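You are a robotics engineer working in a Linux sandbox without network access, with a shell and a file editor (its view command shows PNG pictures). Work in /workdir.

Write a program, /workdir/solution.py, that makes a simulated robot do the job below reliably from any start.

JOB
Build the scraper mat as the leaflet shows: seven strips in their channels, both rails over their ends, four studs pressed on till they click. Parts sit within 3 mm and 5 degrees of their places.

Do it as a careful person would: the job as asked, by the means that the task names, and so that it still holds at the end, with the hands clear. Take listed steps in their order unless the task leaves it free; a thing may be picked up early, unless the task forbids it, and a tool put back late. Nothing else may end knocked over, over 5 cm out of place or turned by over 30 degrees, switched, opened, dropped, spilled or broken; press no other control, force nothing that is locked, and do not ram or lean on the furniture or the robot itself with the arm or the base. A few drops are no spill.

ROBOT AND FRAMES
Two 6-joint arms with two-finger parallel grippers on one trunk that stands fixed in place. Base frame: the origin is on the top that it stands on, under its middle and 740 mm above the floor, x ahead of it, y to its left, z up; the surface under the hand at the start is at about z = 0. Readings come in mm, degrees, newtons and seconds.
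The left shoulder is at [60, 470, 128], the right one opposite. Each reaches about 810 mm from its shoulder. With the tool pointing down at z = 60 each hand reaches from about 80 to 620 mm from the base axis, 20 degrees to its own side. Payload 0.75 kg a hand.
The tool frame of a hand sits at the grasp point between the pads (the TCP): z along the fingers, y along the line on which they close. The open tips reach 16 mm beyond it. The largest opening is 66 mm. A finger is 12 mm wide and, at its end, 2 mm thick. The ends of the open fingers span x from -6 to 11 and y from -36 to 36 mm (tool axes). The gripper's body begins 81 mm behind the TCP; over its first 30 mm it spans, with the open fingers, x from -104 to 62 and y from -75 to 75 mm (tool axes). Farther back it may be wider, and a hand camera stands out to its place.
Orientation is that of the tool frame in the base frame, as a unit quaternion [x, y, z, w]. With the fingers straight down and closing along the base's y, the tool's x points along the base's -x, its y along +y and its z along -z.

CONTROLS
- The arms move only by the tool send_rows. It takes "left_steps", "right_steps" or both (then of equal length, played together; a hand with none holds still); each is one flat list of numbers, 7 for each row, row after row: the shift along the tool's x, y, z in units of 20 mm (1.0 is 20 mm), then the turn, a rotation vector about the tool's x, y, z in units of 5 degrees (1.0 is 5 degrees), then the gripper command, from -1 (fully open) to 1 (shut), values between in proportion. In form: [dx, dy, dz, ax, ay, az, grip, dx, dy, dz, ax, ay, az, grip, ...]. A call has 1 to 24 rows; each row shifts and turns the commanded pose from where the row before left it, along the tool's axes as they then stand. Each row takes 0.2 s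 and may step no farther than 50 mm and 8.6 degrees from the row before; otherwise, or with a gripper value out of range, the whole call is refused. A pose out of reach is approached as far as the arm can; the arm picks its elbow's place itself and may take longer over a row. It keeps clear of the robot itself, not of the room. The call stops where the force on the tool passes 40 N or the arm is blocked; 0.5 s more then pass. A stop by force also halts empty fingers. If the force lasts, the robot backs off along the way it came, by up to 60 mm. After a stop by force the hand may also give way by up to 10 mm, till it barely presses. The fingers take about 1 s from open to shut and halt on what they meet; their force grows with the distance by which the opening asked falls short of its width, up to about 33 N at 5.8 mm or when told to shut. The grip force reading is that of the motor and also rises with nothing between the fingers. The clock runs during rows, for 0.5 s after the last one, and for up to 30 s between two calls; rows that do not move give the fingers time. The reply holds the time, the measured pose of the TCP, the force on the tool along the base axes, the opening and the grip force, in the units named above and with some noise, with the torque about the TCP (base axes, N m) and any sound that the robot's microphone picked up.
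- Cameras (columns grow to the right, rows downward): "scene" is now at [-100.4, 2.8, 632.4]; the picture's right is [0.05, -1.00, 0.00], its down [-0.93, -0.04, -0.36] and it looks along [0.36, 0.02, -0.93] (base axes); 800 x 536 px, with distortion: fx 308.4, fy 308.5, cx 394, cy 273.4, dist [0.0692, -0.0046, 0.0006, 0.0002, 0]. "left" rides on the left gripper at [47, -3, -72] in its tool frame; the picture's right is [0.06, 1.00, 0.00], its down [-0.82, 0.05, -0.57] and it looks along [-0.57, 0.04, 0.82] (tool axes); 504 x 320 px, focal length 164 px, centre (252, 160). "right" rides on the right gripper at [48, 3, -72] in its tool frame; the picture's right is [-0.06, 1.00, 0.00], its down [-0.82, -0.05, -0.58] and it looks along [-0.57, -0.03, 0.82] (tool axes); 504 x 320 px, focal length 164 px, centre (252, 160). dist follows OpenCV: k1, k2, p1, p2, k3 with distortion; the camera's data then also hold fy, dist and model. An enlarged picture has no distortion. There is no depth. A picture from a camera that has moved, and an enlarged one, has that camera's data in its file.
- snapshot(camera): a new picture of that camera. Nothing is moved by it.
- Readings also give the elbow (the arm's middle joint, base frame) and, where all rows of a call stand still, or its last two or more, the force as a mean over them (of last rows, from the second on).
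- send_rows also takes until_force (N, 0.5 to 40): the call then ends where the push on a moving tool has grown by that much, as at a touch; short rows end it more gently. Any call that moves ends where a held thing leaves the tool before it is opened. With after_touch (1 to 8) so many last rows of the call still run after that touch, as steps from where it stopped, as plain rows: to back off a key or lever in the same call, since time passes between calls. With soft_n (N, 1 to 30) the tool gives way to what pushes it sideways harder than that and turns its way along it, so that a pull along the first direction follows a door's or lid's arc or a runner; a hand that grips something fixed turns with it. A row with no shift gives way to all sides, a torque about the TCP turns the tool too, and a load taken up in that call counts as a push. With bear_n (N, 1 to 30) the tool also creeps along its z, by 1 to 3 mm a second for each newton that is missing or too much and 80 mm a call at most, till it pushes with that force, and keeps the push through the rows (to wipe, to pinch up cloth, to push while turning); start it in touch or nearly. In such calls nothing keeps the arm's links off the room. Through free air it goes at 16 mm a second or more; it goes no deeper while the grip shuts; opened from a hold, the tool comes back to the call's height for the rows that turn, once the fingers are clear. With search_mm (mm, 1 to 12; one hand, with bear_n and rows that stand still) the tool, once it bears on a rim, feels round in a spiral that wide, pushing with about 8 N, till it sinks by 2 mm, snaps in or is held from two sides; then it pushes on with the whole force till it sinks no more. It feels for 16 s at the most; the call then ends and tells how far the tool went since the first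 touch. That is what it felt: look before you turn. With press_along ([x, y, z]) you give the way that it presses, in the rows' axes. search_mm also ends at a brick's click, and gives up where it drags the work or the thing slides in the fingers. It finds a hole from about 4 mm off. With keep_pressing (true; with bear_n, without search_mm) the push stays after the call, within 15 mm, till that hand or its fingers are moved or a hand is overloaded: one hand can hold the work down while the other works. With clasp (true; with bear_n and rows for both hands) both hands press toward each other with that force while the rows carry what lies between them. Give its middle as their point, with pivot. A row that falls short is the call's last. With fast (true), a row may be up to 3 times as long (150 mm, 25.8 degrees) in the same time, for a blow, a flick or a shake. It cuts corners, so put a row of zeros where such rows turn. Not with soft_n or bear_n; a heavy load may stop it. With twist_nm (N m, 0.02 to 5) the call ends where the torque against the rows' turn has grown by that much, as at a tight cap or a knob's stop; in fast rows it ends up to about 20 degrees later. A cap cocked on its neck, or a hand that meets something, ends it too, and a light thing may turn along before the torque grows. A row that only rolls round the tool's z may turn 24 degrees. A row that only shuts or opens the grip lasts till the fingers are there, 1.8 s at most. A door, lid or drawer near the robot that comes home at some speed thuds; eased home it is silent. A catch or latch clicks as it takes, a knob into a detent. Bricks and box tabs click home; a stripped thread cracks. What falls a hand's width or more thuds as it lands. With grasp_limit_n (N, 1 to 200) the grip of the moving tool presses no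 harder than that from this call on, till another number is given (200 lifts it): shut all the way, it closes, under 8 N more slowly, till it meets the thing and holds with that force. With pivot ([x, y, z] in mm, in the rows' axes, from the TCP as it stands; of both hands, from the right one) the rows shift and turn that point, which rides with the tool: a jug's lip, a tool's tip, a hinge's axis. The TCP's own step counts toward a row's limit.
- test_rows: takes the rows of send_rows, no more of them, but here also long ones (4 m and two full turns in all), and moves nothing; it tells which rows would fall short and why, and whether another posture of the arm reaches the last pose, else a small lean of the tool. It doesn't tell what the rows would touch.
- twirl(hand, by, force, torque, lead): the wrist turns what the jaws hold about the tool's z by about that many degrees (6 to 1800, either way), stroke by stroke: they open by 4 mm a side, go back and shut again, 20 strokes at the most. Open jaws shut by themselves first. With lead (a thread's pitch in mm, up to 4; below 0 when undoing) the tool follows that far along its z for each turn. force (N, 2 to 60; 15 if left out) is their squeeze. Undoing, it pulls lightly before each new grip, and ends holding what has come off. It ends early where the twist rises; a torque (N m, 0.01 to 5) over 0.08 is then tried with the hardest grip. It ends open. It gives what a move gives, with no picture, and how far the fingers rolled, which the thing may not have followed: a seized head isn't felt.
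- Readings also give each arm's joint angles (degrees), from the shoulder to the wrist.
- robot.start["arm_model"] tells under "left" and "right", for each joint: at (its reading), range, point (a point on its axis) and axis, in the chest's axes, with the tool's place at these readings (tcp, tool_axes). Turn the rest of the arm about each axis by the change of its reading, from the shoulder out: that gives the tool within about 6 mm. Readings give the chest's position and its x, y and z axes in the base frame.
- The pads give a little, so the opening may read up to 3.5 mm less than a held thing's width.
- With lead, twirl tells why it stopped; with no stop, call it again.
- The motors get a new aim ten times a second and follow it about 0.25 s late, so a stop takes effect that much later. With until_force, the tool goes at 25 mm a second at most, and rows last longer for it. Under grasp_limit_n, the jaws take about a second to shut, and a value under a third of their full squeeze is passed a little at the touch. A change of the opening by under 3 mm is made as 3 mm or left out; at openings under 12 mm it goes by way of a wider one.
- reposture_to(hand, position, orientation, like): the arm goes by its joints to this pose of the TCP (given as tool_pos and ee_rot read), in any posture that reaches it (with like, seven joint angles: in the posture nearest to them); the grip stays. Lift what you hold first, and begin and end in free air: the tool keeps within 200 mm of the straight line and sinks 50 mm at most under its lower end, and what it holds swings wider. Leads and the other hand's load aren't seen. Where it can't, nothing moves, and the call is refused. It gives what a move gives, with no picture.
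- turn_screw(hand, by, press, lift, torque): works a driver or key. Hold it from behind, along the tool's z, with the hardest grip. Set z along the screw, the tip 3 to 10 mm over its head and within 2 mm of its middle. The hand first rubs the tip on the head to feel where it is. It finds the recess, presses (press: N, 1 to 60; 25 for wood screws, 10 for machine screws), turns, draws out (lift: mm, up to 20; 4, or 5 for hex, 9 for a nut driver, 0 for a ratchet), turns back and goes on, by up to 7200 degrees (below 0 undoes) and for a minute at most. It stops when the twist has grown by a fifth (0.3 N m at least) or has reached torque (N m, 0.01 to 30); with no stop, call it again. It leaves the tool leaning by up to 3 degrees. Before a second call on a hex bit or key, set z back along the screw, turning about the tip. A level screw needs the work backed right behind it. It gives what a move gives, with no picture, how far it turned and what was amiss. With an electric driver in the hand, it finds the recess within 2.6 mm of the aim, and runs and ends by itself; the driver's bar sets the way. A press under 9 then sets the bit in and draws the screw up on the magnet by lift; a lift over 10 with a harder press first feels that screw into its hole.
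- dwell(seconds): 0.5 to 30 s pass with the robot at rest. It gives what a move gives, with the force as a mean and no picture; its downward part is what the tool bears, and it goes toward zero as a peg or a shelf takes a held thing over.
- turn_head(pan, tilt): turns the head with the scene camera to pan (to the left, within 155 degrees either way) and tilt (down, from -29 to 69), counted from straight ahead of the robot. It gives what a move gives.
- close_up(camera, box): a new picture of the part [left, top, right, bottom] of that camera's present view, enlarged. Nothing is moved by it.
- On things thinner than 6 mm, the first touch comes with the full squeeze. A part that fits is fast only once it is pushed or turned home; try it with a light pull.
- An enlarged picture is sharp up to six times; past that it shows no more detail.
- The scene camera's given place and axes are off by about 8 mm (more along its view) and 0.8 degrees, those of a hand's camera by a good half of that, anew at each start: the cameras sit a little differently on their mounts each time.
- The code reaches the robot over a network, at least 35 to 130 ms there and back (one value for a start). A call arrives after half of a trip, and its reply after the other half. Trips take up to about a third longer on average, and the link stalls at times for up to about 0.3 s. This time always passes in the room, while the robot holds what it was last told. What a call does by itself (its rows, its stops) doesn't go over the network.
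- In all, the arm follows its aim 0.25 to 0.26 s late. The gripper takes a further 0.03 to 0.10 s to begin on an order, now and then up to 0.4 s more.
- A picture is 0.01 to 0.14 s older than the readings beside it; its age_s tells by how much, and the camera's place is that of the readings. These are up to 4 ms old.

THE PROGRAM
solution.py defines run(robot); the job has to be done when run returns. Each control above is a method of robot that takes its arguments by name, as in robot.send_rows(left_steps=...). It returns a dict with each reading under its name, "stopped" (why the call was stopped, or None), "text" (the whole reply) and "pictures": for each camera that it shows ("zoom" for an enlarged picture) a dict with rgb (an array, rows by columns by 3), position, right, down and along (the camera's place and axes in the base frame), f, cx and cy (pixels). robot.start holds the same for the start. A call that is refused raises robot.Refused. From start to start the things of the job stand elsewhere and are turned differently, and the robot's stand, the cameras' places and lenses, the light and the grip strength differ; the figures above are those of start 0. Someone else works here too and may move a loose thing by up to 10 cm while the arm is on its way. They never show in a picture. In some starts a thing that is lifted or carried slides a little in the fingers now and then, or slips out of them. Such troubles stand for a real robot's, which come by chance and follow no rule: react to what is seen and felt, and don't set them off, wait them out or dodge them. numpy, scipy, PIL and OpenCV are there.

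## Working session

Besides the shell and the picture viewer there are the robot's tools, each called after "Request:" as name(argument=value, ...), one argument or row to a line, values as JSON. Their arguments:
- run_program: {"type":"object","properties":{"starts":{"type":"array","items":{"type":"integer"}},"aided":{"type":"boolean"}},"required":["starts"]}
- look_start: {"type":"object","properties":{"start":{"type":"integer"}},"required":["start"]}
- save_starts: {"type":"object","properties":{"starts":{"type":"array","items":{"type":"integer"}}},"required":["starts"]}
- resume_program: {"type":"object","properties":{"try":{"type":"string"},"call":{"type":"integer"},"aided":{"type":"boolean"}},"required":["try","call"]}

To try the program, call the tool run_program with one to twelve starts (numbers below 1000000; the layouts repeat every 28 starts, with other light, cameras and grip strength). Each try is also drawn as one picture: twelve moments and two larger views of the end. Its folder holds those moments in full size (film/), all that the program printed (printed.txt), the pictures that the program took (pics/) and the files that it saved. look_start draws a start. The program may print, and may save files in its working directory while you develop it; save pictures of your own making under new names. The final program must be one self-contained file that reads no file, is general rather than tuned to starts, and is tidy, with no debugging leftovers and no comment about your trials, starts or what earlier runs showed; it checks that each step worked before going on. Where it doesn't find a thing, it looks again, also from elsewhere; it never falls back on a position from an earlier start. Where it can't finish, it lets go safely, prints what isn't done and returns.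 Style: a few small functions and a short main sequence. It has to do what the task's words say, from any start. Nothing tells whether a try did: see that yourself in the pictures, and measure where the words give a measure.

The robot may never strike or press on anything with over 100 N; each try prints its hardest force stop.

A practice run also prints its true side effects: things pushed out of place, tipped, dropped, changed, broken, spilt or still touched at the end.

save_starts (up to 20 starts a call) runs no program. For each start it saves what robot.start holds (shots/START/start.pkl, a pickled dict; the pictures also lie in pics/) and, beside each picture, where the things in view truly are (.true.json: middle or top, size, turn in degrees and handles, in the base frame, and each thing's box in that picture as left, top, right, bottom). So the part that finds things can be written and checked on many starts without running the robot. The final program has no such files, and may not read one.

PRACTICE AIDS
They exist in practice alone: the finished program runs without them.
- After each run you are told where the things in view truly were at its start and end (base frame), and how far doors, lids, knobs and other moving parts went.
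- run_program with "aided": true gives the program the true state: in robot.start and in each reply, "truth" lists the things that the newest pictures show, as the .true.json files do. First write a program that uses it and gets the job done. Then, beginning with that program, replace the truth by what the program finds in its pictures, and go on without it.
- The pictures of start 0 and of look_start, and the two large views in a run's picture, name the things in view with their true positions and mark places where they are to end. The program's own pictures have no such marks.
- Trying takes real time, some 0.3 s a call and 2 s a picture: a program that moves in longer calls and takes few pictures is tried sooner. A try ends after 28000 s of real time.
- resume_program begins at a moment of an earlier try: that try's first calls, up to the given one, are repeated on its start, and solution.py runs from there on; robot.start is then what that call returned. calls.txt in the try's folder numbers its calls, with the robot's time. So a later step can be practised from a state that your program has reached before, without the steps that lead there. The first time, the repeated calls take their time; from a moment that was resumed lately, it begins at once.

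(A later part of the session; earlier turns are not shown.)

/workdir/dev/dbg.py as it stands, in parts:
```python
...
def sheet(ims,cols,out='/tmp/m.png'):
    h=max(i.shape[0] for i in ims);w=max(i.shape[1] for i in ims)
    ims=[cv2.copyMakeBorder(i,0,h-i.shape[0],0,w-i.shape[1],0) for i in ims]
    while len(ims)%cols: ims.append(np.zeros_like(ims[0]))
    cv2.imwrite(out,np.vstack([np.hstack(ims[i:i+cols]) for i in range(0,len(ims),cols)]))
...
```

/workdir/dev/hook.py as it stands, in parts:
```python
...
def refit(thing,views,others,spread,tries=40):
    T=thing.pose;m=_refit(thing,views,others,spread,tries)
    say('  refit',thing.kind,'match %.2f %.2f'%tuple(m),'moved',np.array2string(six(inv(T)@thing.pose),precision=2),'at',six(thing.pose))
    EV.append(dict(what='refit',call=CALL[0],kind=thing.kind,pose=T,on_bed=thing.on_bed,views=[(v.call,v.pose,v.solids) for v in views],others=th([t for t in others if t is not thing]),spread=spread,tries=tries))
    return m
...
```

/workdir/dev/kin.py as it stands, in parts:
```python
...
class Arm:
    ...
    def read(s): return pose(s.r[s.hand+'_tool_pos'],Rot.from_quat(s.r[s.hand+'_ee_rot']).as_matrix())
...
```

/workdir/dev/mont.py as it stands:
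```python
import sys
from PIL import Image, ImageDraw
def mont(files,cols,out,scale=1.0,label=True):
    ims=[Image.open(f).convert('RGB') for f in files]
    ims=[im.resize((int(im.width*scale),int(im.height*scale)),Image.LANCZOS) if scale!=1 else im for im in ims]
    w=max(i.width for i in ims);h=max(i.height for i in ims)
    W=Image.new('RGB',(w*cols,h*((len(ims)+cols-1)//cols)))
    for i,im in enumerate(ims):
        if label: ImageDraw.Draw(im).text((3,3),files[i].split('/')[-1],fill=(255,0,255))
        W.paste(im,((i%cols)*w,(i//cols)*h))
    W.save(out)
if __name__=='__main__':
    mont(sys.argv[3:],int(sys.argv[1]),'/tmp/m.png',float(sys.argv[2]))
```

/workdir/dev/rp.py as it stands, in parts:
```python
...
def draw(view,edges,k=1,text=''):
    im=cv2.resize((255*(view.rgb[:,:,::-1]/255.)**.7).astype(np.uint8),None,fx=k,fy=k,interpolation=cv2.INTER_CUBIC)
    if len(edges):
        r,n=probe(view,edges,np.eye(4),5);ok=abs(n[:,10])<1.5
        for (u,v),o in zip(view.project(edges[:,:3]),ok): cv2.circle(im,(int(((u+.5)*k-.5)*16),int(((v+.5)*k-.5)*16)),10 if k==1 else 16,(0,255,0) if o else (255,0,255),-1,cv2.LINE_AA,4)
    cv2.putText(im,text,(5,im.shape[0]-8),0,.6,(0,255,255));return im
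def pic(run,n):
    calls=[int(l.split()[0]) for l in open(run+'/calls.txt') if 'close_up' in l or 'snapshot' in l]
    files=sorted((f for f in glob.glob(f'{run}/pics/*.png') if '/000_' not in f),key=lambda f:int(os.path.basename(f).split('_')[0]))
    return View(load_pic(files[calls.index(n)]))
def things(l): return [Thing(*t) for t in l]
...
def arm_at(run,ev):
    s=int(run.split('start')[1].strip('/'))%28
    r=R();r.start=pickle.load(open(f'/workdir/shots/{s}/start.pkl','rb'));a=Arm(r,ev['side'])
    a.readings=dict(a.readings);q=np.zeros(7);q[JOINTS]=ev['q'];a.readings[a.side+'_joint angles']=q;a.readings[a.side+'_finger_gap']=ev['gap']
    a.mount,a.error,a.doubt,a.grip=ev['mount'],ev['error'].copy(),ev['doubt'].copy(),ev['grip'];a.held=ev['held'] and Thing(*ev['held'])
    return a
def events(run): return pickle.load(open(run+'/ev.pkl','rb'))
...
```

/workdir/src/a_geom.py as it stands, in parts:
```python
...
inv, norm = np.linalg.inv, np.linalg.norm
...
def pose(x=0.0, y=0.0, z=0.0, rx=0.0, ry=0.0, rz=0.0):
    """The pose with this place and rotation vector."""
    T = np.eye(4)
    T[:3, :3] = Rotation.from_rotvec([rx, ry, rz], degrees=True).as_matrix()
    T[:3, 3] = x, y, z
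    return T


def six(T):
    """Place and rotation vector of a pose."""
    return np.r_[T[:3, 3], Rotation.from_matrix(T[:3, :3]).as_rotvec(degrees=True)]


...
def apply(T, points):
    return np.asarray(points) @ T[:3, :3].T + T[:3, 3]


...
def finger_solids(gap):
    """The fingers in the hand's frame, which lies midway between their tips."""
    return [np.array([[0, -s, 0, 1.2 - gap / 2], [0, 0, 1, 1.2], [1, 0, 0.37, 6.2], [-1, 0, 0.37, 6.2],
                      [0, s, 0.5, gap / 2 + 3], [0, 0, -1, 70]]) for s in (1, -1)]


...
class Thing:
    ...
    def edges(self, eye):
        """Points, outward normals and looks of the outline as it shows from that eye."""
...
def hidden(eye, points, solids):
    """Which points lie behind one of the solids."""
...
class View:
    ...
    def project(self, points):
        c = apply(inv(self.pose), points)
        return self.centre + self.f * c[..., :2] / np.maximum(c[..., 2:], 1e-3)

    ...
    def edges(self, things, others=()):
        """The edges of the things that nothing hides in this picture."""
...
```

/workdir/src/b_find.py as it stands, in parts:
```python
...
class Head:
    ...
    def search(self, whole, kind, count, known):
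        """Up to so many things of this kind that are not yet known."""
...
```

View /tmp/m.png

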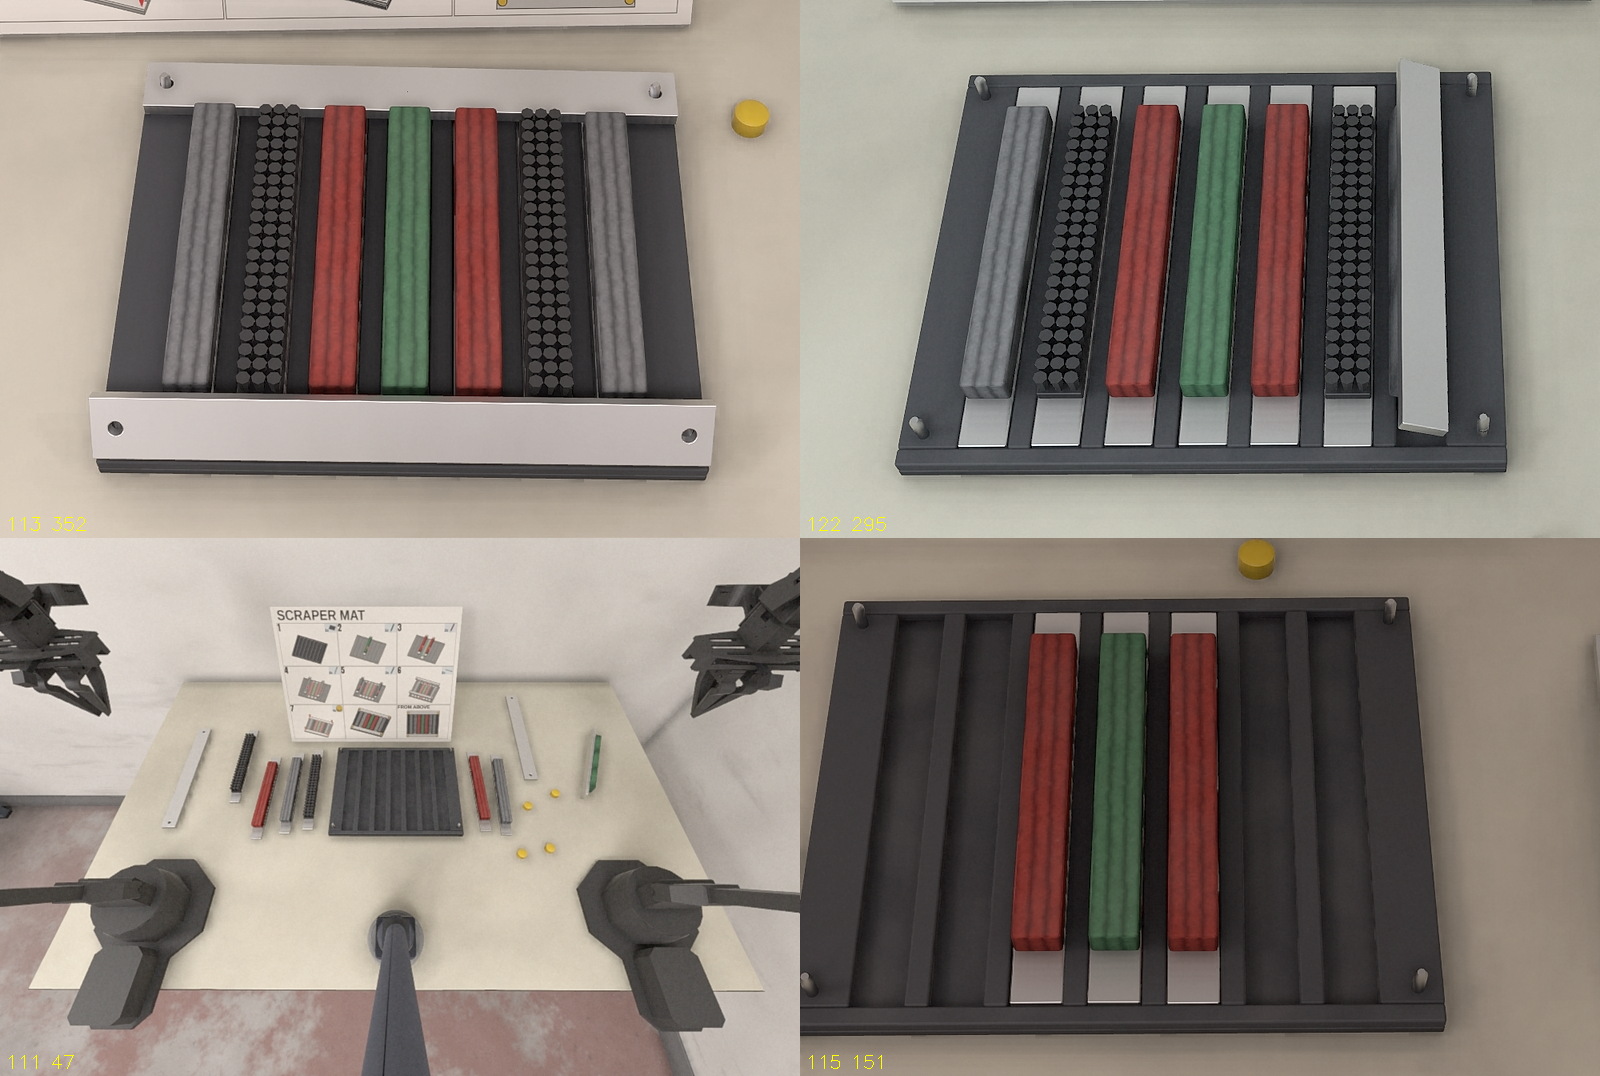

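```bash
cd /workdir; cat > /tmp/a.py <<'E'
exec(open('/workdir/dev/rp.py').read())
run='runs/017_start113'
ev=[e for e in events(run) if e['what']=='refit' and e['kind']=='rail' and e['call']==353][0]
v=pic(run,352);v.pose=ev['views'][0][1]
others=things(ev['others']);bed=[t for t in others if t.kind=='bed'][0]
for z in (0,6,10,14):
  for r in (-20,-10,0,10,20):
    t=Thing('rail',pose(z=z)@ev['pose']@pose(rx=r),True)
    m=refit(t,[v],others,[3,3,4,6,3,1.5],200)
    print(z,r,m,six(inv(bed.pose@pose(-109,0,12,rz=90))@t.pose))
im=draw(v,[],3)
a=im[1100:1500,200:700];b=im[1100:1500,1750:2250]
c=draw(pic(run,334),[],2)
d=cv2.imread(run+'/film/'+sorted(os.listdir(run+'/film'))[-1])
print(sorted(os.listdir(run+'/film')))
sheet([np.hstack([a,b]),c],1)
E
python3 /tmp/a.py
```

```text
0 -20 [0.46 0.96] [  0.05  -1.72   6.99 -25.93  -0.11   0.07]
0 -10 [0.25 0.97] [-0.38  0.51  2.24 -4.81  0.11 -0.  ]
0 0 [0.3  0.97] [-0.45  0.76  2.64 -4.49  0.11 -0.  ]
0 10 [0.23 0.97] [ 0.17  0.55  2.18 -4.36  0.05  0.03]
0 20 [0.26 0.98] [-0.58  0.99  2.95 -3.99  0.15 -0.01]
6 -20 [0.48 0.91] [  0.35  -0.28   9.43 -24.66  -0.04   0.06]
6 -10 [0.38 0.98] [ 0.17  2.7   6.31 -3.96  0.03  0.04]
6 0 [0.47 0.98] [ 0.3   3.17  7.12 -3.58  0.03  0.04]
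6 10 [0.47 0.98] [ 0.37  3.53  7.72 -3.24  0.03  0.04]
6 20 [0.46 0.99] [ 0.1   3.54  7.7  -3.05  0.11 -0.  ]
10 -20 [0.5  0.91] [  0.3    0.54  10.83 -23.97  -0.02   0.05]
10 -10 [0.49 0.92] [  0.33   1.34  11.53 -21.     0.02   0.05]
10 0 [0.47 0.98] [ 0.39  4.05  8.75 -3.23  0.05  0.03]
10 10 [0.52 0.99] [ 0.39  4.3   9.17 -2.94  0.05  0.03]
10 20 [0.47 0.99] [ 0.32  4.56  9.59 -2.65  0.1   0.01]
14 -20 [0.48 0.92] [  0.4    1.42  12.3  -23.07   0.03   0.04]
14 -10 [0.48 0.92] [  0.42   2.18  12.97 -20.27   0.1    0.02]
14 0 [0.53 1.  ] [ 0.36  4.58  9.75 -3.03  0.08  0.02]
14 10 [0.53 1.  ] [ 0.36  4.89 10.26 -2.71  0.11  0.  ]
14 20 [0.53 1.  ] [ 0.29  5.3  10.97 -2.37  0.15 -0.02]
['00_0s.png', '01_17s.png', '02_36s.png', '03_62s.png', '04_89s.png', '05_114s.png', '06_137s.png', '07_173s.png', '08_218s.png', '09_277s.png', '10_331s.png', '11_398s.png']
```

View /tmp/m.png

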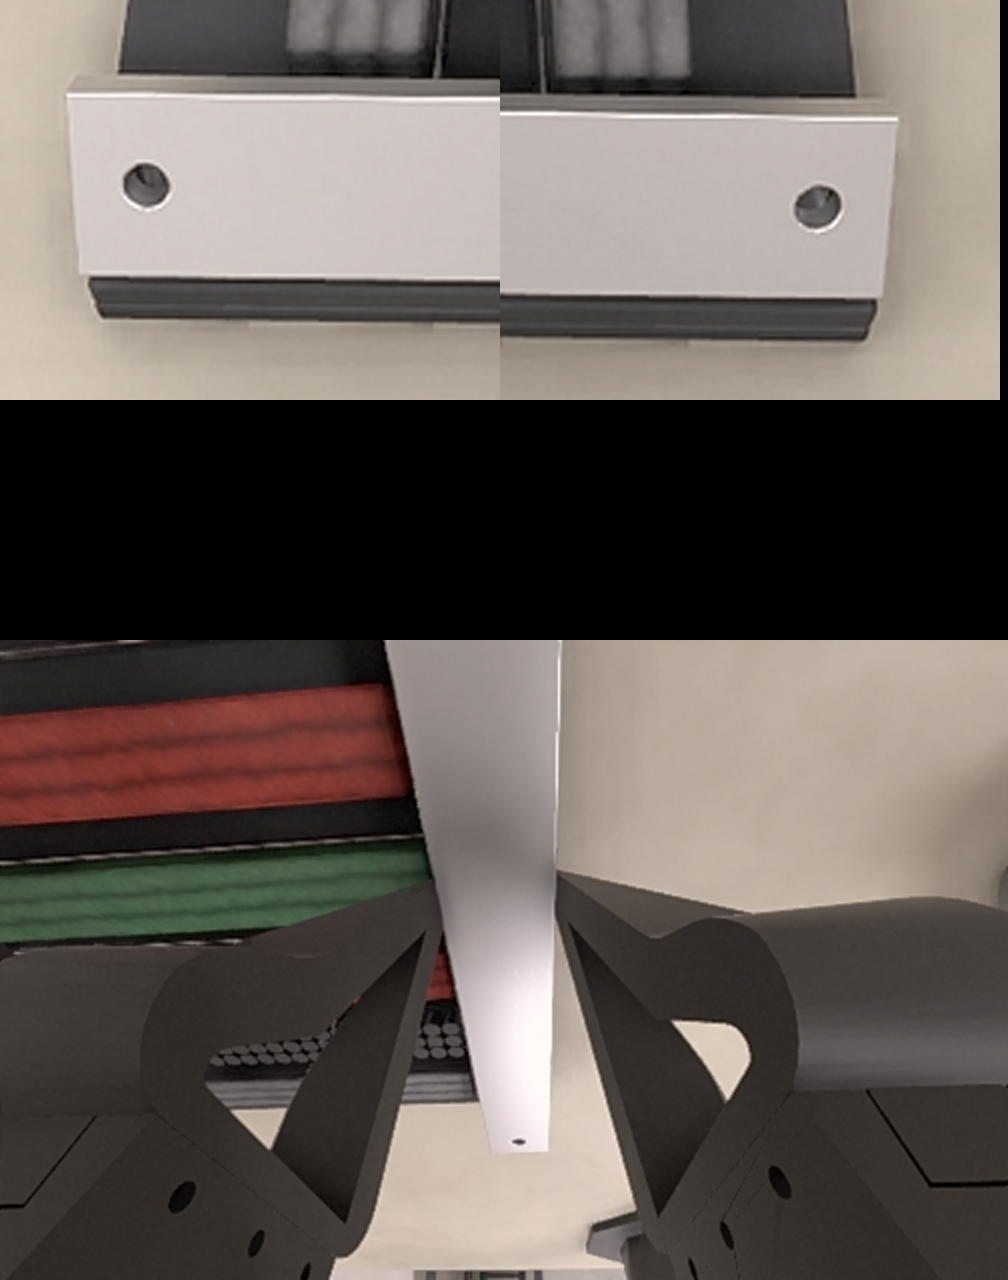

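```bash
cd /workdir; for d in runs/016_* runs/017_*; do python3 - $d <<'E'
import sys,re
L=open(sys.argv[1]+'/log.txt').read().split('\n')
kind=None;out=[]
for i,l in enumerate(L):
    if 'PICK left' in l or 'PICK right' in l: p=l.split();kind=p[3];side=p[2];lean=p[4]
    if 'THREAD_ON ->' in l and kind=='rail':
        j=i
        while 'SIGHT ->' not in L[j]: j-=1
        mv=[(int(m.split()[2]),re.search(r'at \[(.*?)\] off \[(.*?)\] \[(.*?)\]',m).groups()) for m in L[j+1:i] if ' off ' in m]
        f=[k for k,m in enumerate(mv) if m[0]>2][0]
        k=i
        while k<len(L)-1 and 'SEATED' not in L[k]: k+=1
        print(sys.argv[1][-3:],side[0],lean,L[k][-5:],'pre',','.join(mv[f-1][1][1].split()),'yaw',mv[f-1][1][2].split()[2],'|',' ; '.join(','.join(m[1][1].split())+'/'+m[1][2].split()[2] for m in mv[f:f+2]),'| then z',[m[1][1].split()[2] for m in mv[f+2:]])
E
done
```

```text
106 l -12 False pre 0.,0.5,-0.5 yaw -0.1 | 0.2,0.1,3.6/0.2 ; 0.3,-0.3,7.7/0.3 | then z []
106 r -12  True pre -0.4,-0.3,-0.5 yaw 0.2 | -0.5,0.3,3.3/0.2 ; 1.,1.2,9.2/-0. | then z ['7.7', '6.9']
107 l -12  True pre -0.4,0.6,0.2 yaw 0.1 | -1.2,-1.2,2.3/-0.1 ; -0.5,-0.9,9.9/-0. | then z ['9.2', '7.9', '7.6', '7.9', '7.5', '4.1']
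107 r -12  True pre -0.4,-0.1,-0.2 yaw 0.1 | -1.3,0.3,4.4/0.5 ; -0.5,1.6,10.1/0.4 | then z ['8.5', '8.8', '9.7', '5.8']
108 l 0 False pre -0.4,-0.4,1.1 yaw 0.1 | 1.5,-0.7,5.6/0.1 ; 1.3,-0.5,8.6/0.2 | then z ['3.']
108 r -24  True pre -0.,-0.3,0.5 yaw -0.1 | 0.2,1.1,5.1/-0. ; 1.1,1.1,9.3/-0.1 | then z ['8.6', '7.7', '7.2']
109 r -24  True pre -1.4,1.4,-1. yaw 0.4 | 0.9,-1.3,1.7/-0.2 ; 1.1,-0.1,5.8/-0. | then z []
109 l 0  True pre 0.2,-0.5,-0.1 yaw 0.2 | 0.9,0.1,1.1/0.1 ; 0.7,-0.4,6./0.1 | then z []
110 l 24  True pre 0.6,-0.5,2.9 yaw 0.1 | 0.7,-1.2,4.6/-0.4 ; 0.9,-1.5,11.5/-0.4 | then z ['10.', '9.9', '7.6', '2.6']
110 r 0  True pre -0.2,-1.3,-0.3 yaw -0.1 | 0.4,-0.6,2.1/0. ; 1.1,0.2,2.8/0.1 | then z []
112 l -12 False pre 0.7,-1.1,1.9 yaw -0.3 | 0.1,1.,0.3/0.2 ; 1.4,-0.,2./0.3 | then z []
112 r 0  True pre 0.7,-0.1,0.4 yaw -0.1 | -0.4,1.,2.5/0.1 ; -0.4,1.,9.2/0. | then z ['7.7', '4.3']
113 l -12 False pre 0.4,0.2,3.9 yaw -0.4 | 0.6,0.1,1./-0.1 ; 0.6,0.1,3.2/0.1 | then z []
113 r 0 False pre 0.,-0.3,0.4 yaw -0.3 | -1.3,-0.7,1.5/0. ; -0.4,-0.8,9.4/0. | then z ['8.1', '7.5', '8.4', '7.5', '7.4']
114 l -12 False pre 0.4,-0.3,-0.5 yaw 0.1 | 1.9,0.3,0.7/0.3 ; 0.8,0.,4.6/0.2 | then z []
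114 r -12  True pre -0.5,0.,-0.5 yaw 0.2 | 0.2,-0.5,-1.2/0.1 ; 0.7,-0.3,2.8/0. | then z []
116 l 0  True pre -1.1,0.1,0.4 yaw -0.2 | -0.3,-0.6,2.2/-0.4 | then z []
116 r -12 False pre 0.1,2.1,1.2 yaw 0.1 | -1.,0.6,1.8/0.2 ; -1.2,0.8,9.9/0.2 | then z ['8.8', '9.5', '8.6', '8.8', '8.3', '2.8']
117 l 0 False pre -0.3,-1.4,1.1 yaw 0.1 | -0.8,0.4,1.5/-0. ; 0.5,0.5,2.7/-0.1 | then z []
117 r -12 False pre 0.2,-0.1,-1.6 yaw -0. | -0.6,-0.5,2.7/0. ; -0.5,0.7,10.9/0.2 | then z ['9.', '9.5', '9.1', '9.5', '9.4', '3.8']
118 l 0  True pre 0.5,0.3,0.1 yaw -0. | -1.5,-1.4,2.2/0. ; -0.9,-1.9,11./-0.1 | then z ['9.7', '9.8', '4.8']
118 r -12  True pre -0.3,0.2,-0.9 yaw -0.3 | 1.,0.5,-0.4/-0.1 ; 1.8,0.7,1.6/0. | then z []
119 l 0  True pre -0.,-0.5,-0.3 yaw -0.1 | -0.2,-0.4,1.3/0. ; -0.4,-0.7,2.5/-0.2 | then z []
119 r -12 False pre -0.5,-0.1,-0.7 yaw 0.2 | -0.2,0.2,-0.5/0.3 ; -0.2,0.2,3.5/0.3 | then z []
120 l -12  True pre -2.7,0.7,-2.5 yaw 0.1 | -1.9,1.,2.1/0.1 ; 0.3,0.3,4.7/0. | then z []
120 r -12  True pre 0.3,0.4,0.3 yaw 0. | 0.9,-0.3,-1./-0.1 ; 0.5,0.6,1.1/-0.1 | then z []
121 l 24  True pre -0.,-0.5,0.8 yaw -0.1 | -1.1,-0.2,0.6/-0.2 ; -1.1,-0.8,6.9/-0.2 | then z []
121 r 0 False pre 0.3,-0.1,0.2 yaw -0. | 0.2,-0.6,2.9/-0. ; -0.3,0.5,4./0.2 | then z []
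```

```bash
cd /workdir; python3 dev/mont.py 2 1 runs/017_start112/film/08_*.png runs/017_start113/film/09_*.png 2>&1 | tail -2; ls runs/017_start112/film/; python3 -c "
import cv2;print(cv2.imread('/tmp/m.png').shape)"
```

```text
00_0s.png
01_28s.png
02_56s.png
03_92s.png
04_127s.png
05_162s.png
06_227s.png
07_283s.png
08_398s.png
09_550s.png
10_610s.png
11_692s.png
(400, 1280, 3)
```

```bash
cd /workdir; awk -F'[][]' '$2>=40 && $2<=100' runs/017_start121/log.txt | grep -v "PUSH\|TEXT\|learn\|refit bed\|refit stud\|refit rail\|refit red\|refit grey\|refit brush\|refit leaf" | cut -c1-150 | head -75; grep -B3 -A3 "SEATED brush False\|SEATED red False" runs/017_*/log.txt | grep "refit brush\|refit red" | cut -c1-170
```

```text
[41]   r 13 at [ 300.4 -469.3  275.1] off [ 0.4  0.5 -4.9] [-0.1  0.3 -0.2] dq [ 0.19  0.11  0.87 -0.1  -0.65  0.34] F [-8.9  0.8 -9.6] gap 43.0 0.1 t
[43]   refit green match 0.00 0.05 moved [-0.   -0.69  0.   -0.   -0.   -0.16] at [ 162.2 -317.1   -0.    -0.     0.    -1. ]
[43]   refit green match 1.00 1.00 moved [-1.33 -1.62 -0.   -0.   -0.   -0.68] at [ 210.7 -341.6   -0.    -0.    -0.    -0.7]
[44]   refit green match 1.00 1.00 moved [ 0.63  0.16 -0.   -0.    0.   -0.01] at [ 211.3 -341.5   -0.    -0.     0.    -0.7]
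[44] PICK right green -12 0 cost 1.4 [ 211.3 -341.5   -0.    -0.     0.    -0.7] [341.9   0.6   5.   -0.    0.   -0.6]
[45]   r 12 at [ 212.7 -341.3   75.1] off [1.4 0.2 3.1] [ 0.1  0.3 -0.4] dq [-0.54  0.03 -0.71  0.42  0.76 -0.46] F [ 0.  -1.   7.6] gap 43.0 0.0 t 32
[46]   refit green match 1.00 0.97 moved [ 0.36 -0.02  0.   -0.   -0.   -0.02] at [ 211.7 -341.5   -0.    -0.     0.    -0.7]
[47]   r 3 at [ 211.3 -340.8   29.6] off [-0.3  0.7 -0.4] [-0.  -0.   0.5] dq [ 0.22  0.1   0.03 -0.05 -0.15 -0.23] F [-0.1  0.9  7.2] gap 43.0 0.1 t 
[48]   refit green match 0.45 0.95 moved [ 0.01 -0.02 -0.    0.    0.   -0.03] at [ 211.7 -341.5   -0.    -0.     0.    -0.7]
[49]   r 4 at [ 212.8 -341.5   12.4] off [1.1 0.  0.4] [-0.  -0.1 -0.1] dq [-0.12  0.07 -0.15 -0.16  0.03  0.11] F [0.7 0.1 7.3] gap 43.0 0.0 t 35.5
[50]   r 1 at [ 212.4 -341.8   11.7] off [-0.4 -0.4 -0.7] [-0.   0.1 -0.1] dq [ 0.   0.1  0.1  0.  -0.1  0.1] F [-1.8  1.7  9.9] gap 22.1 32.9 t 36.6
[51]   r 5 at [ 210.  -343.2   59.3] off [-2.4 -1.4 -2.4] [-0.2  0.1 -0.2] dq [ 0.36 -0.13  0.6  -0.19 -0.17  0.74] F [  0.6   2.2 -11.1] gap 22.1 33.
[51] PICK -> [-0.7  0.   0.3  0.   0.   0. ]
[52]   r 18 at [342.8  -1.1  64.5] off [ 0.2 -1.7 -2.2] [-0.   0.1  0.1] dq [-0.15 -0.18  0.72  0.09 -0.49 -0.19] F [ -8.9 -19.2  -4.7] gap 22.1 33.0 
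[52] SIGHT
[54] SIGHT -> [-0.8 -1.2 54.2  0.4  0.4  0.4] grip [ -3.2  -0.  -10.7   0.1  12.3   0.1]
[54] LAY_STRIP
[55]   r 4 at [341.5   5.   41.3] off [1.4 2.5 1.9] [ 0.1 -0.2  0.2] dq [ 0.04  0.31 -0.88 -0.08  0.38 -0.18] F [10.2 18.1 -1.7] gap 22.1 32.9 t 44.1
[56]   r 1 at [340.2   3.4  39.4] off [0.1 0.9 0. ] [0.2 0.2 0.1] dq [-0.06  0.11 -0.18  0.32 -0.02 -0.28] F [11.  18.  -1.7] gap 22.1 33.0 t 44.9
[56] SIGHT
[58] SIGHT -> [-3.8  4.1 28.7 12.   2.4 -0.2] grip [-3.9 -0.  -9.8  0.1 12.4  0. ]
[59]   r 1 at [340.7   2.   35.2] off [-0.1 -0.7  0.6] [ 0.1 -0.1 -0. ] dq [ 0.01 -0.25  0.34 -0.13 -0.22  0.08] F [3.3 3.7 5.3] gap 22.1 32.8 t 45.9
[60]   r 4 at [340.6   1.3  23.7] off [-0.3 -1.4  1.1] [-0.5  0.1 -0.1] dq [ 0.01 -0.04 -0.24 -0.16  0.76  0.15] F [-3.9 -8.   5.1] gap 22.1 32.8 t 47
[61]   r 2 at [343.8   2.6  22.4] off [-4.1  0.   0.3] [-0.3  0.6 -0.4] dq [ 0.31 -0.05 -0.08  0.19  0.74  0.6 ] F [-14.9 -17.8   0.7] gap 22.1 33.3 t
[62]   r 1 at [345.    3.8  21.9] off [-2.4  1.1  3.8] [ 0.2  0.6 -0.8] dq [ 0.13 -0.22 -0.45  0.52  0.9   0.71] F [ 6.4 12.2  0.5] gap 22.1 33.3 t 49
[63]   r 2 at [344.2  -1.2  19.1] off [-2.   3.7  1.4] [0.3 0.1 0.5] dq [ 0.27  0.12 -0.46  0.38  0.09 -0.41] F [ 9.2 20.6 -2.7] gap 22.1 33.1 t 50.0
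[64]   r 7 at [344.5  -0.   16.6] off [-0.8  1.4  2.2] [ 0.5  0.  -0. ] dq [ 0.05 -0.29  0.09  0.25 -0.2   0.03] F [ -9.4 -15.9   1.4] gap 22.1 33.2 t
[64] LAY_STRIP -> [ 1.  -0.6  6.2  0.5  0.  -0. ]
[65]   r 1 at [344.7  -0.6  16.2] off [ 0.2 -0.5 -0.4] [-0.2 -0.  -0. ] dq [ 0.   0.1 -0.1 -0.1  0.2  0. ] F [-1.5 -2.3 -3.6] gap 31.9 0.1 t 53.2
[66]   r 6 at [344.7  -1.   65. ] off [ 0.  -0.5 -1.2] [-0.2  0.  -0.4] dq [ 0.02  0.15 -0.04 -0.1   0.13  0.43] F [-1.  -2.2 -7.3] gap 31.9 0.1 t 55.
[67]   r 24 at [ 300.  -468.6  280.4] off [-0.   1.2  0.4] [-0.1 -0.4  0.4] dq [ 0.37 -0.26  0.14 -0.1  -0.27 -0.04] F [ -9.5   0.4 -10.2] gap 31.9 0.
[68]   refit green match 1.00 0.53 moved [ 1.44 -0.35  0.    0.    0.   -0.08] at [343.8  -0.2   5.   -0.    0.   -0.6]
[68] SEATED green False
[70]   refit green match 1.00 0.66 moved [ 0.66 -0.14  1.22  1.54  0.19 -0.1 ] at [343.    0.1   6.2   1.5   0.2  -0.6]
[70] PICK right green -12 0 cost 1.6 [343.    0.1   6.2   1.5   0.2  -0.6] [342.4   0.2   5.   -0.    0.   -0.5]
[71]   r 24 at [344.2  -3.1  76.9] off [ 1.1 -2.8 -1.3] [-0.1  0.4 -0.3] dq [-0.39 -0.13  0.42  0.36 -0.03 -0.1 ] F [ -9.6 -16.9  -3.9] gap 35.1 0.0 t
[72]   refit green match 1.00 0.69 moved [-0.7   0.36  1.09  2.71  0.12 -0.01] at [342.3   0.4   7.3   4.3   0.3  -0.6]
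[73]   r 3 at [343.5   1.   38.1] off [1.1 1.5 0.9] [-0.  -0.2  0.1] dq [ 0.02  0.27 -0.63 -0.11  0.27 -0.12] F [2.9 4.3 4.8] gap 35.1 0.1 t 68.3
[74]   refit green match 0.94 0.77 moved [-2.07 -0.01  2.99 -2.76  0.45  0.04] at [340.3   0.2  10.3   1.5   0.8  -0.6]
[75]   r 4 at [339.6   0.2  22. ] off [-0.8  0.3 -0.3] [ 0.1 -0.1  0.1] dq [ 0.09 -0.14  0.33 -0.02 -0.34  0.07] F [ -9.  -16.4  -0.7] gap 35.1 0.1 t 
[76]   r 1 at [340.1  -0.1  22.2] off [ 0.5 -0.2  0.2] [-0.4  0.1 -0.1] dq [ 0.   0.3 -0.6 -0.1  0.7  0. ] F [ -9.2 -18.2   0.4] gap 22.1 33.2 t 70.9
[77]   r 6 at [338.8  -0.8  69.6] off [-1.2 -0.8 -2.6] [-0.2  0.3  0.2] dq [ 0.02  0.07  0.35  0.16 -0.11 -0.17] F [-0.7 -1.4 -8.6] gap 22.1 33.2 t 72
[77] PICK -> [0.4 0.  0.1 0.  0.  0. ]
[78]   r 1 at [342.6  -0.2  68.7] off [ 0.6 -0.4  1.9] [ 0.1 -0.2 -0. ] dq [-0.02 -0.28  0.17 -0.15 -0.09  0.03] F [ -7.9 -16.4  -3.3] gap 22.1 33.1 t
[78] SIGHT
[80] SIGHT -> [ 0.8 -0.4 56.2  0.   0.  -0. ] grip [ -2.    0.1 -12.4  -0.1  12.3  -0. ]
[80] LAY_STRIP
[81]   r 5 at [341.5   2.3  41.3] off [2.4 0.8 0.5] [-0.3  0.1 -0.1] dq [-0.15  0.5  -1.03 -0.06  0.78 -0.06] F [ 9.8 17.9 -2.4] gap 22.1 33.5 t 75.7
[82]   r 1 at [337.9   2.7  41. ] off [-1.1  1.2  0.2] [ 0.   0.1 -0.1] dq [ 0.15  0.1  -0.23  0.04  0.18  0.24] F [10.7 18.  -1.4] gap 22.1 33.0 t 76
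[82] SIGHT
[84] SIGHT -> [-4.   5.6 27.6 12.   2.1 -0.6] grip [ -1.7   0.  -12.8  -0.   12.1  -0.2]
[85]   r 1 at [338.9   1.2  36.9] off [ 0.1 -0.3 -0.2] [-0.   0.  -0.2] dq [-0.01 -0.    0.05 -0.06 -0.01  0.25] F [10.1 17.7 -2.4] gap 22.1 33.0 t 77
[86]   r 3 at [339.5   2.1  27.4] off [0.8 0.6 2.3] [ 0.4 -0.3  0.1] dq [-0.01 -0.3   0.14 -0.1  -0.32 -0.06] F [1.  3.  5.5] gap 22.1 33.1 t 78.7
[87]   r 2 at [339.6   2.5  26.5] off [-6.1  1.   1.8] [0.2 0.3 0.3] dq [ 0.49 -0.6   0.69  0.35 -0.13  0.08] F [-14.5 -18.2   2.3] gap 22.1 33.1 t 79
[88]   r 2 at [340.4   3.8  26.4] off [-4.8  2.4  5.8] [ 0.6  0.6 -0.1] dq [ 0.3  -0.67  0.    0.87  0.44  0.  ] F [ 4.7 10.5  2.3] gap 22.1 32.5 t 80
[89]   r 2 at [340.6  -1.4  25.3] off [-3.5  4.7  5.2] [ 0.9 -0.1  0.9] dq [ 0.34 -0.54  0.02  0.72 -0.38 -0.9 ] F [ 7.2 18.6 -1.2] gap 22.1 33.0 t 81
[90]   r 7 at [340.4  -0.2  20.8] off [-2.7  2.   3.9] [ 0.6 -0.1  0.4] dq [ 0.27 -0.7   0.52  0.17 -0.47 -0.06] F [-10.7 -17.1   2.3] gap 22.1 32.9 t
[90] LAY_STRIP -> [-0.9 -0.   7.9  0.6 -0.1  0.4]
[91]   r 1 at [340.4   0.7  18.9] off [-0.   0.8 -1.9] [0.1 0.  0.4] dq [ 0.   0.2  0.   0.1 -0.3 -0.4] F [ 8.1 15.5  0.2] gap 31.9 0.1 t 84.9
[92]   r 5 at [341.   -0.8  69.8] off [ 0.6 -1.4  0.8] [-0.1 -0.  -0.4] dq [-0.09 -0.15  0.1  -0.11  0.17  0.27] F [-0.8 -1.5 -8.1] gap 31.9 0.0 t 86.
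[93]   r 24 at [ 299.4 -468.9  278.9] off [-0.6  0.9 -1.1] [-0.1 -0.6  0.4] dq [ 0.27 -0.54  0.65 -0.06 -0.67 -0.16] F [-8.9  1.2 -9.9] gap 31.9 0.1 t
[94]   refit green match 1.00 0.41 moved [ 1.46 -0.1   0.    0.    0.    0.03] at [344.1   0.    5.   -0.    0.   -0.4]
[94] SEATED green False
[96]   refit green match 1.00 0.76 moved [0.07 0.32 2.08 3.63 0.31 0.02] at [342.7   0.5   7.1   3.6   0.3  -0.5]
[96] PICK right green -12 0 cost 1.5 [342.7   0.5   7.1   3.6   0.3  -0.5] [342.6   0.2   5.   -0.    0.   -0.5]
[97]   r 24 at [343.4  -3.2  78.3] off [ 0.6 -2.9 -0.8] [-0.4  0.2 -0.3] dq [-0.19 -0.11  0.31 -0.04  0.22  0.07] F [ -8.6 -17.5  -2.2] gap 35.1 0.0 t
[98]   refit green match 1.00 0.71 moved [-0.74  0.31  1.1   0.87  0.12  0.01] at [342.    0.7   8.2   4.5   0.4  -0.4]
[99]   r 2 at [342.5   2.7  39.8] off [0.4 2.8 1.6] [ 0.2 -0.1  0.1] dq [ 0.11  0.31 -0.85  0.01  0.35 -0.02] F [2.4 3.5 5.3] gap 35.1 0.0 t 99.6
[100]   r 1 at [342.6   0.1  36.4] off [ 0.5  0.3 -1.7] [ 0.4 -0.  -0.2] dq [-0.09  0.01  0.35  0.11 -0.65  0.18] F [ 7.8 15.1 -2.7] gap 35.1 0.1 t 10
runs/017_start115/log.txt-[124]   refit red match 0.57 0.67 moved [-2.98  0.26  0.   -0.   -0.   -0.16] at [ 344.3    5.9    5.     0.     0.  -179.9]
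runs/017_start115/log.txt-[126]   refit red match 1.00 0.68 moved [-1.66  0.26  5.03 -0.03  1.18 -0.16] at [ 343.     5.9   10.     1.8    0.1 -179.9]
runs/017_start117/log.txt-[178]   refit brush match 0.57 0.93 moved [ 2.48  1.21  0.   -0.    0.    0.47] at [345.  174.7   5.    0.   -0.    0.5]
runs/017_start117/log.txt-[180]   refit brush match 1.00 1.00 moved [-0.81 -0.23 -0.    0.    0.    0.03] at [346.4 299.2  -0.    0.    0.    1.1]
runs/017_start117/log.txt-[235]   refit brush match 0.57 1.00 moved [ 2.63  0.25  0.   -0.    0.    0.29] at [345.6  29.9   5.    0.   -0.    0.2]
runs/017_start117/log.txt-[237]   refit brush match 0.96 1.00 moved [ 1.42  0.01  4.67 -0.33 -1.07  0.25] at [344.4  29.7   9.7  -0.3  -1.1   0.2]
runs/017_start120/log.txt-[209]   refit brush match 0.60 1.00 moved [2.23 0.29 0.   0.   0.   0.35] at [352.   29.    5.    0.   -0.    0.1]
runs/017_start120/log.txt-[211]   refit brush match 0.96 1.00 moved [ 2.13 -0.04  7.81 -0.13 -1.14  0.33] at [351.9  28.7  12.8  -0.1  -1.1   0.1]
runs/017_start122/log.txt-[194]   refit brush match 0.59 0.96 moved [ 1.89  1.17  0.   -0.    0.    0.32] at [350.2 170.    5.   -0.    0.    0.3]
runs/017_start122/log.txt-[196]   refit brush match 1.00 1.00 moved [-0.75 -0.07 -0.    0.    0.    0.02] at [351.3 300.9  -0.    0.    0.    2.1]
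```

```bash
cd /workdir; cat >> dev/rp.py <<'E'
def show_refit(run,call,kind,k=1,n=0,which=0,crop=True):
    ev=[e for e in events(run) if e['what']=='refit' and e['kind']==kind and e['call']==call][n]
    vs=[]
    for c,p,s in ev['views']: v=pic(run,c);v.pose=p;v.solids=s;vs.append(v)
    t=Thing(kind,ev['pose'],ev['on_bed']);others=things(ev['others']);m=refit(t,vs,others,ev['spread'],ev['tries'])
    v=vs[which];e=v.edges([t],others);im=draw(v,e,k)
    if crop and len(e):
        uv=v.project(e[:,:3])*k;a=np.maximum(uv.min(0)-40*k,0).astype(int);b=(uv.max(0)+40*k).astype(int);im=im[a[1]:b[1],a[0]:b[0]].copy()
    cv2.putText(im,f'{run[-3:]} {call} %.2f %.2f'%tuple(m),(5,18),0,.6,(0,255,255));return im
E
cat > /tmp/a.py <<'E'
exec(open('/workdir/dev/rp.py').read())
ims=[show_refit('runs/017_start121',68,'green',2),show_refit('runs/017_start121',94,'green',2),show_refit('runs/017_start117',178,'brush',2),show_refit('runs/017_start117',235,'brush',2),show_refit('runs/017_start120',209,'brush',2),show_refit('runs/017_start115',124,'red',2)]
sheet(ims,6)
E
python3 /tmp/a.py;  awk -F'[][]' '$2>=222 && $2<=233' runs/017_start117/log.txt | grep -v "PUSH\|TEXT\|learn\|refit" | cut -c1-150;  awk -F'[][]' '$2>=195 && $2<=207' runs/017_start120/log.txt | grep -v "PUSH\|TEXT\|learn\|refit" | cut -c1-150
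```

```text
[223] SIGHT -> [ -2.5 -76.   28.8 -12.2   2.2   0.6] grip [  0.7   0.3 -12.1  -0.    1.2  -0.3]
[224]   l 1 at [338.7  27.9  37.9] off [-0.7  0.1  1.4] [-0.3  0.1 -0.1] dq [-0.06 -0.31  0.31  0.33 -0.16 -0.31] F [ 2.1 -2.2  4.1] gap 22.3 25.7 t 2
[225]   l 1 at [338.7  27.8  34.9] off [-0.7  0.  -1.6] [ 0.   0.3 -0.1] dq [-0.06  0.19  0.01  0.33  0.04 -0.31] F [-7.9 12.5 -0.5] gap 22.3 26.3 t 2
[226]   l 1 at [339.4  27.5  36.5] off [ 0.1 -0.3  0. ] [ 0.2 -0.2 -0.1] dq [ 0.14  0.09 -0.19 -0.37  0.14  0.19] F [ 1.2 -2.8 -7.2] gap 22.3 26.0 t 2
[227]   l 4 at [341.3  28.1  26. ] off [2.  0.3 1.5] [-0.2  0.   0.3] dq [-0.26 -0.1  -0.11  0.18  0.02 -0.  ] F [ 0.7 -2.5  4.6] gap 22.3 26.0 t 250.
[228]   l 2 at [344.4  28.3  24.6] off [-2.   0.5  0.7] [-0.3  0.3  0.3] dq [ 0.   -0.4   0.61  0.41 -0.29  0.11] F [-12.   13.4   0.7] gap 22.3 25.9 
[229]   l 2 at [345.3  27.8  21.6] off [-0.5  0.   1.7] [-0.3  0.3  0.2] dq [-0.15 -0.23  0.1   0.53  0.08 -0.13] F [ 10.4 -13.6  -1.7] gap 22.3 26.0 
[230]   l 2 at [344.2  31.7  23.4] off [-0.6 -3.5  4. ] [-0.8 -0.2 -0.1] dq [ 0.17 -0.35 -0.09  0.37 -0.37 -0.13] F [  9.5 -15.9  -2. ] gap 22.3 25.8 
[231]   l 7 at [345.4  29.9  21.2] off [ 1.6 -1.6  5.1] [-1.  -0.4  0.2] dq [-0.13 -0.72  0.28  0.21 -0.62 -0.01] F [-6.  12.7  2.5] gap 22.3 25.6 t 2
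[231] LAY_STRIP -> [  3.5 -71.7   9.1  -1.   -0.4   0.2]
[232]   l 1 at [345.1  29.7  19.8] off [-0.3 -0.2 -1.4] [-0.1  0.1  0. ] dq [ 0.   0.1  0.1  0.1 -0.2  0. ] F [  6.9 -12.5   0. ] gap 32.2 0.1 t 257.0
[233]   l 5 at [345.3  29.8  71. ] off [0.2 0.2 1.2] [-0.2 -0.2  0.1] dq [-0.01 -0.32  0.34 -0.03 -0.32  0.12] F [ 0.9 -1.1 -6. ] gap 32.2 0.1 t 258.6
[195] SIGHT -> [  1.2 -73.   59.7  -0.1   0.2  -0.2] grip [ -0.8   0.1 -13.2  -0.    1.1  -0.3]
[195] LAY_STRIP
[196]   l 4 at [347.9  25.8  40.3] off [ 0.1 -1.5 -1.2] [ 0.4 -0.2  0.2] dq [ 0.27  0.39 -0.51 -0.55  0.19  0.69] F [ 11.4 -17.4  -2. ] gap 21.4 33.3 
[196] SIGHT
[198] SIGHT -> [ -6.4 -77.5  26.3 -11.7   4.7   0.5] grip [ -4.2   0.  -14.3   0.    4.1  -0. ]
[199]   l 1 at [349.8  27.6  39.1] off [-0.6  0.   0.5] [-0.3  0.5 -0.5] dq [-0.22 -0.07  0.07  0.81  0.08 -0.99] F [ 12.2 -15.6  -1.4] gap 21.4 32.8 
[200]   l 1 at [350.9  27.9  38.8] off [0.5 0.3 0.2] [-0.1 -0.2  0.2] dq [-0.02 -0.17  0.27 -0.09 -0.32  0.21] F [-1.7  3.8  0.9] gap 21.4 33.1 t 232.
[201]   l 4 at [350.2  26.6  28.7] off [-0.2 -0.9  2.1] [ 0.1 -0.2 -0.1] dq [ 0.18 -0.05 -0.37 -0.32  0.38  0.25] F [ 1.6 -1.2  4.7] gap 21.4 33.4 t 2
[202]   l 2 at [356.   28.4  26.9] off [-1.4  0.9  0.8] [ 0.1 -0.2 -0.2] dq [ 0.15 -0.34  0.42 -0.23 -0.08  0.02] F [-10.9  13.8  -2.2] gap 21.4 32.7 
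[203]   l 1 at [358.7  27.   25. ] off [ 1.9 -0.5  2.8] [-0.2 -0.2  0.2] dq [-0.12 -0.09 -0.38 -0.07  0.24  0.09] F [ 11.5 -15.4  -1.5] gap 21.4 32.9 
[204]   l 2 at [355.6  31.   24.1] off [-0.2 -4.1  2.3] [-0.7 -0.5  0.1] dq [ 0.3  -0.12 -0.15 -0.03 -0.6   0.35] F [ 12.5 -19.3  -3. ] gap 21.4 32.4 
[205]   l 7 at [355.4  30.   24. ] off [ 0.7 -0.8  5.5] [-0.6 -0.4  0.2] dq [-0.02 -0.71  0.2   0.02 -0.21  0.2 ] F [-8.  14.6  1.8] gap 21.4 32.4 t 2
[205] LAY_STRIP -> [  2.5 -70.9   9.4  -0.6  -0.4   0.2]
[206]   l 1 at [355.6  31.   23.6] off [ 0.2  1.  -0.4] [ 0.4 -0.   0.1] dq [ 0.   0.1 -0.1 -0.2  0.3  0.1] F [-1.8  4.2 -3.1] gap 31.5 0.1 t 240.0
[207]   l 6 at [355.4  30.7  71.9] off [-0.2 -0.3 -1.7] [-0.1 -0.2  0.1] dq [ 0.09 -0.07  0.45 -0.14 -0.57  0.2 ] F [-0.3  1.2 -7.8] gap 31.5 0.1 t 24
```

View /tmp/m.png

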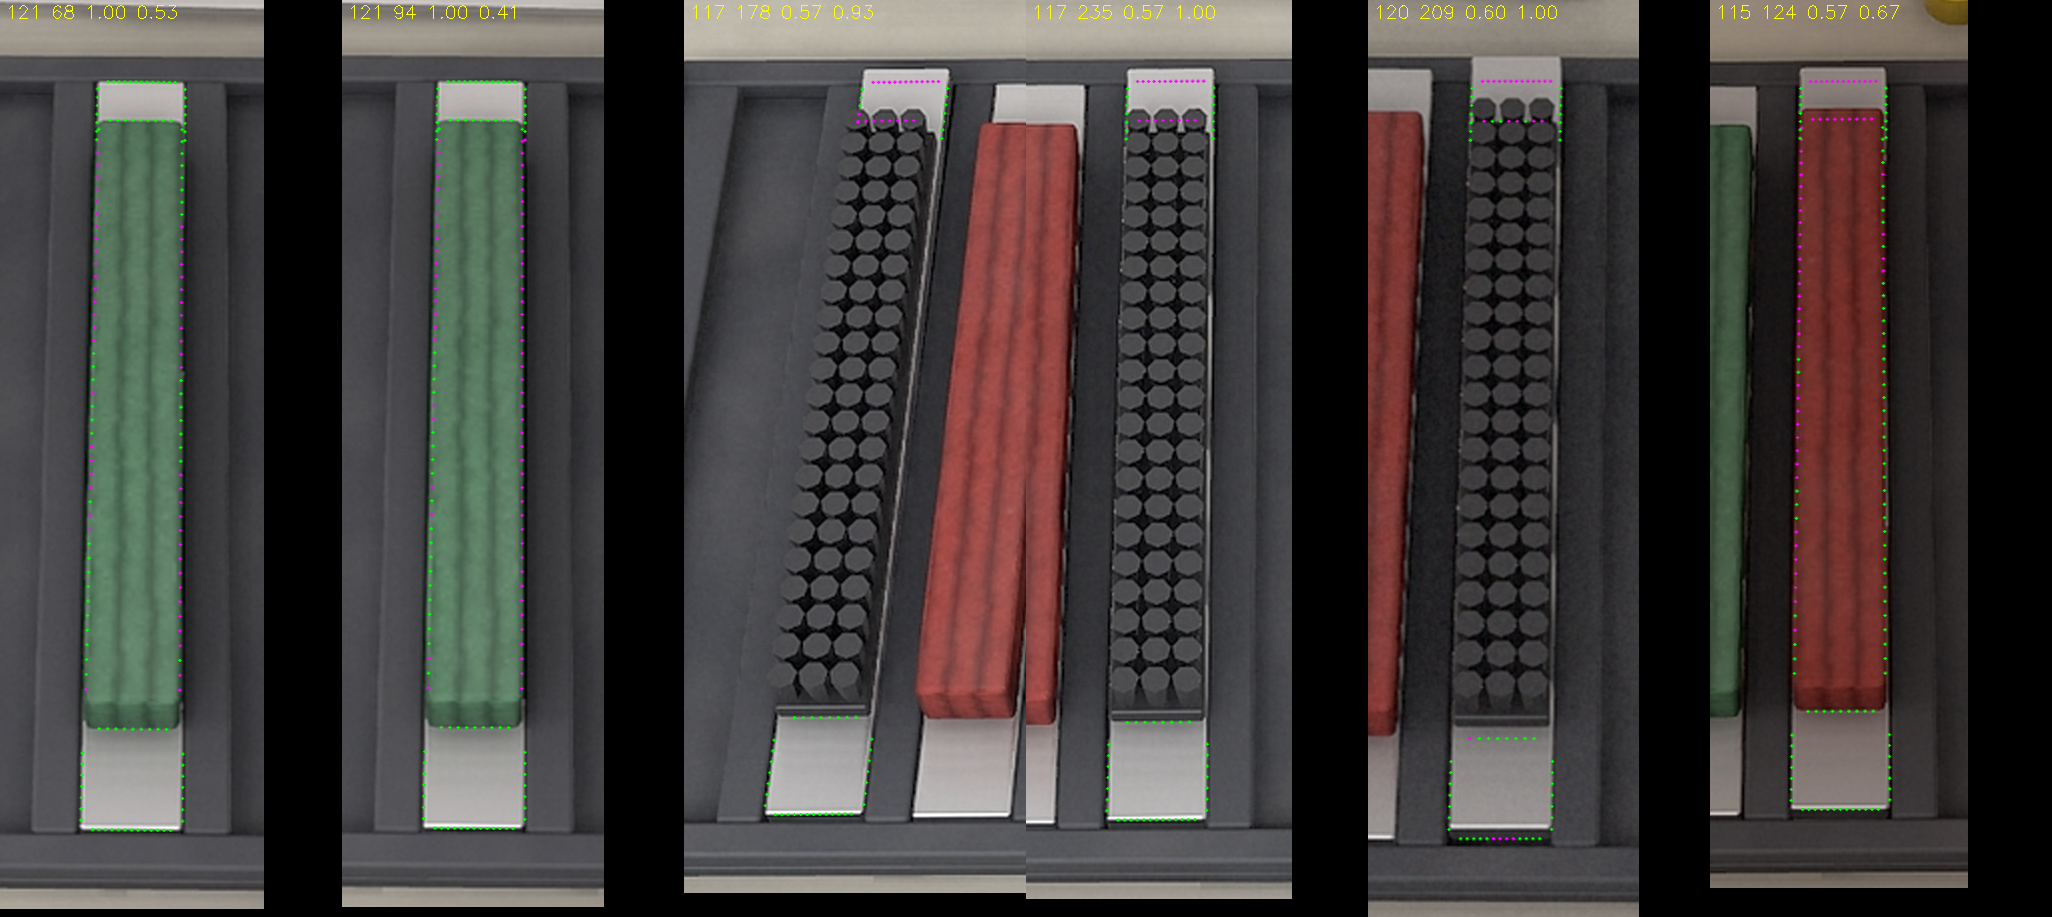

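```bash
cd /workdir; cp -r src src_v3
cat > /tmp/a.py <<'E'
exec(open('/workdir/dev/rp.py').read())
run='runs/017_start121'
ims=[]
def base(gap):
    return [np.array([[0,-s,0,-1-gap/2],[0,0,1,-44],[1,0,0,20],[-1,0,0,25],[0,s,0,gap/2+42],[0,0,-1,110]]) for s in (1,-1)]
for call in (622,632,650,46):
    ev=[e for e in events(run) if e['what']=='look' and e['call']==call-1][0];a=arm_at(run,ev);v=pic(run,call)
    gap=0 if call==632 else a.gap
    v.pose=a.mount
    u,w=np.meshgrid(np.arange(504),np.arange(320));rays=np.c_[(np.c_[u.ravel(),w.ravel()]-v.centre)/v.f,np.ones(u.size)]*300
    P=apply(v.pose,rays);eye=v.pose[:3,3]
    im=draw(v,[],2,f'gap {gap} f {v.f:.0f}')
    for sol,col in ((finger_solids(gap),(0,255,0)),(base(gap),(0,0,255))):
        m=hidden(eye,P,[(np.eye(4),s) for s in sol]).reshape(320,504).astype(np.uint8)
        cs,_=cv2.findContours(cv2.resize(m,None,fx=2,fy=2),cv2.RETR_LIST,cv2.CHAIN_APPROX_NONE);cv2.drawContours(im,cs,-1,col,1)
    ims.append(im)
z=draw(pic(run,632),[],8)[700:1100,1750:2150];ims[1][:400,:400]=z
z=draw(pic(run,636),[],4)[100:500,2500:2900];ims[2][:400,:400]=z
sheet(ims,2)
E
python3 /tmp/a.py
```

```text
(no output)
```

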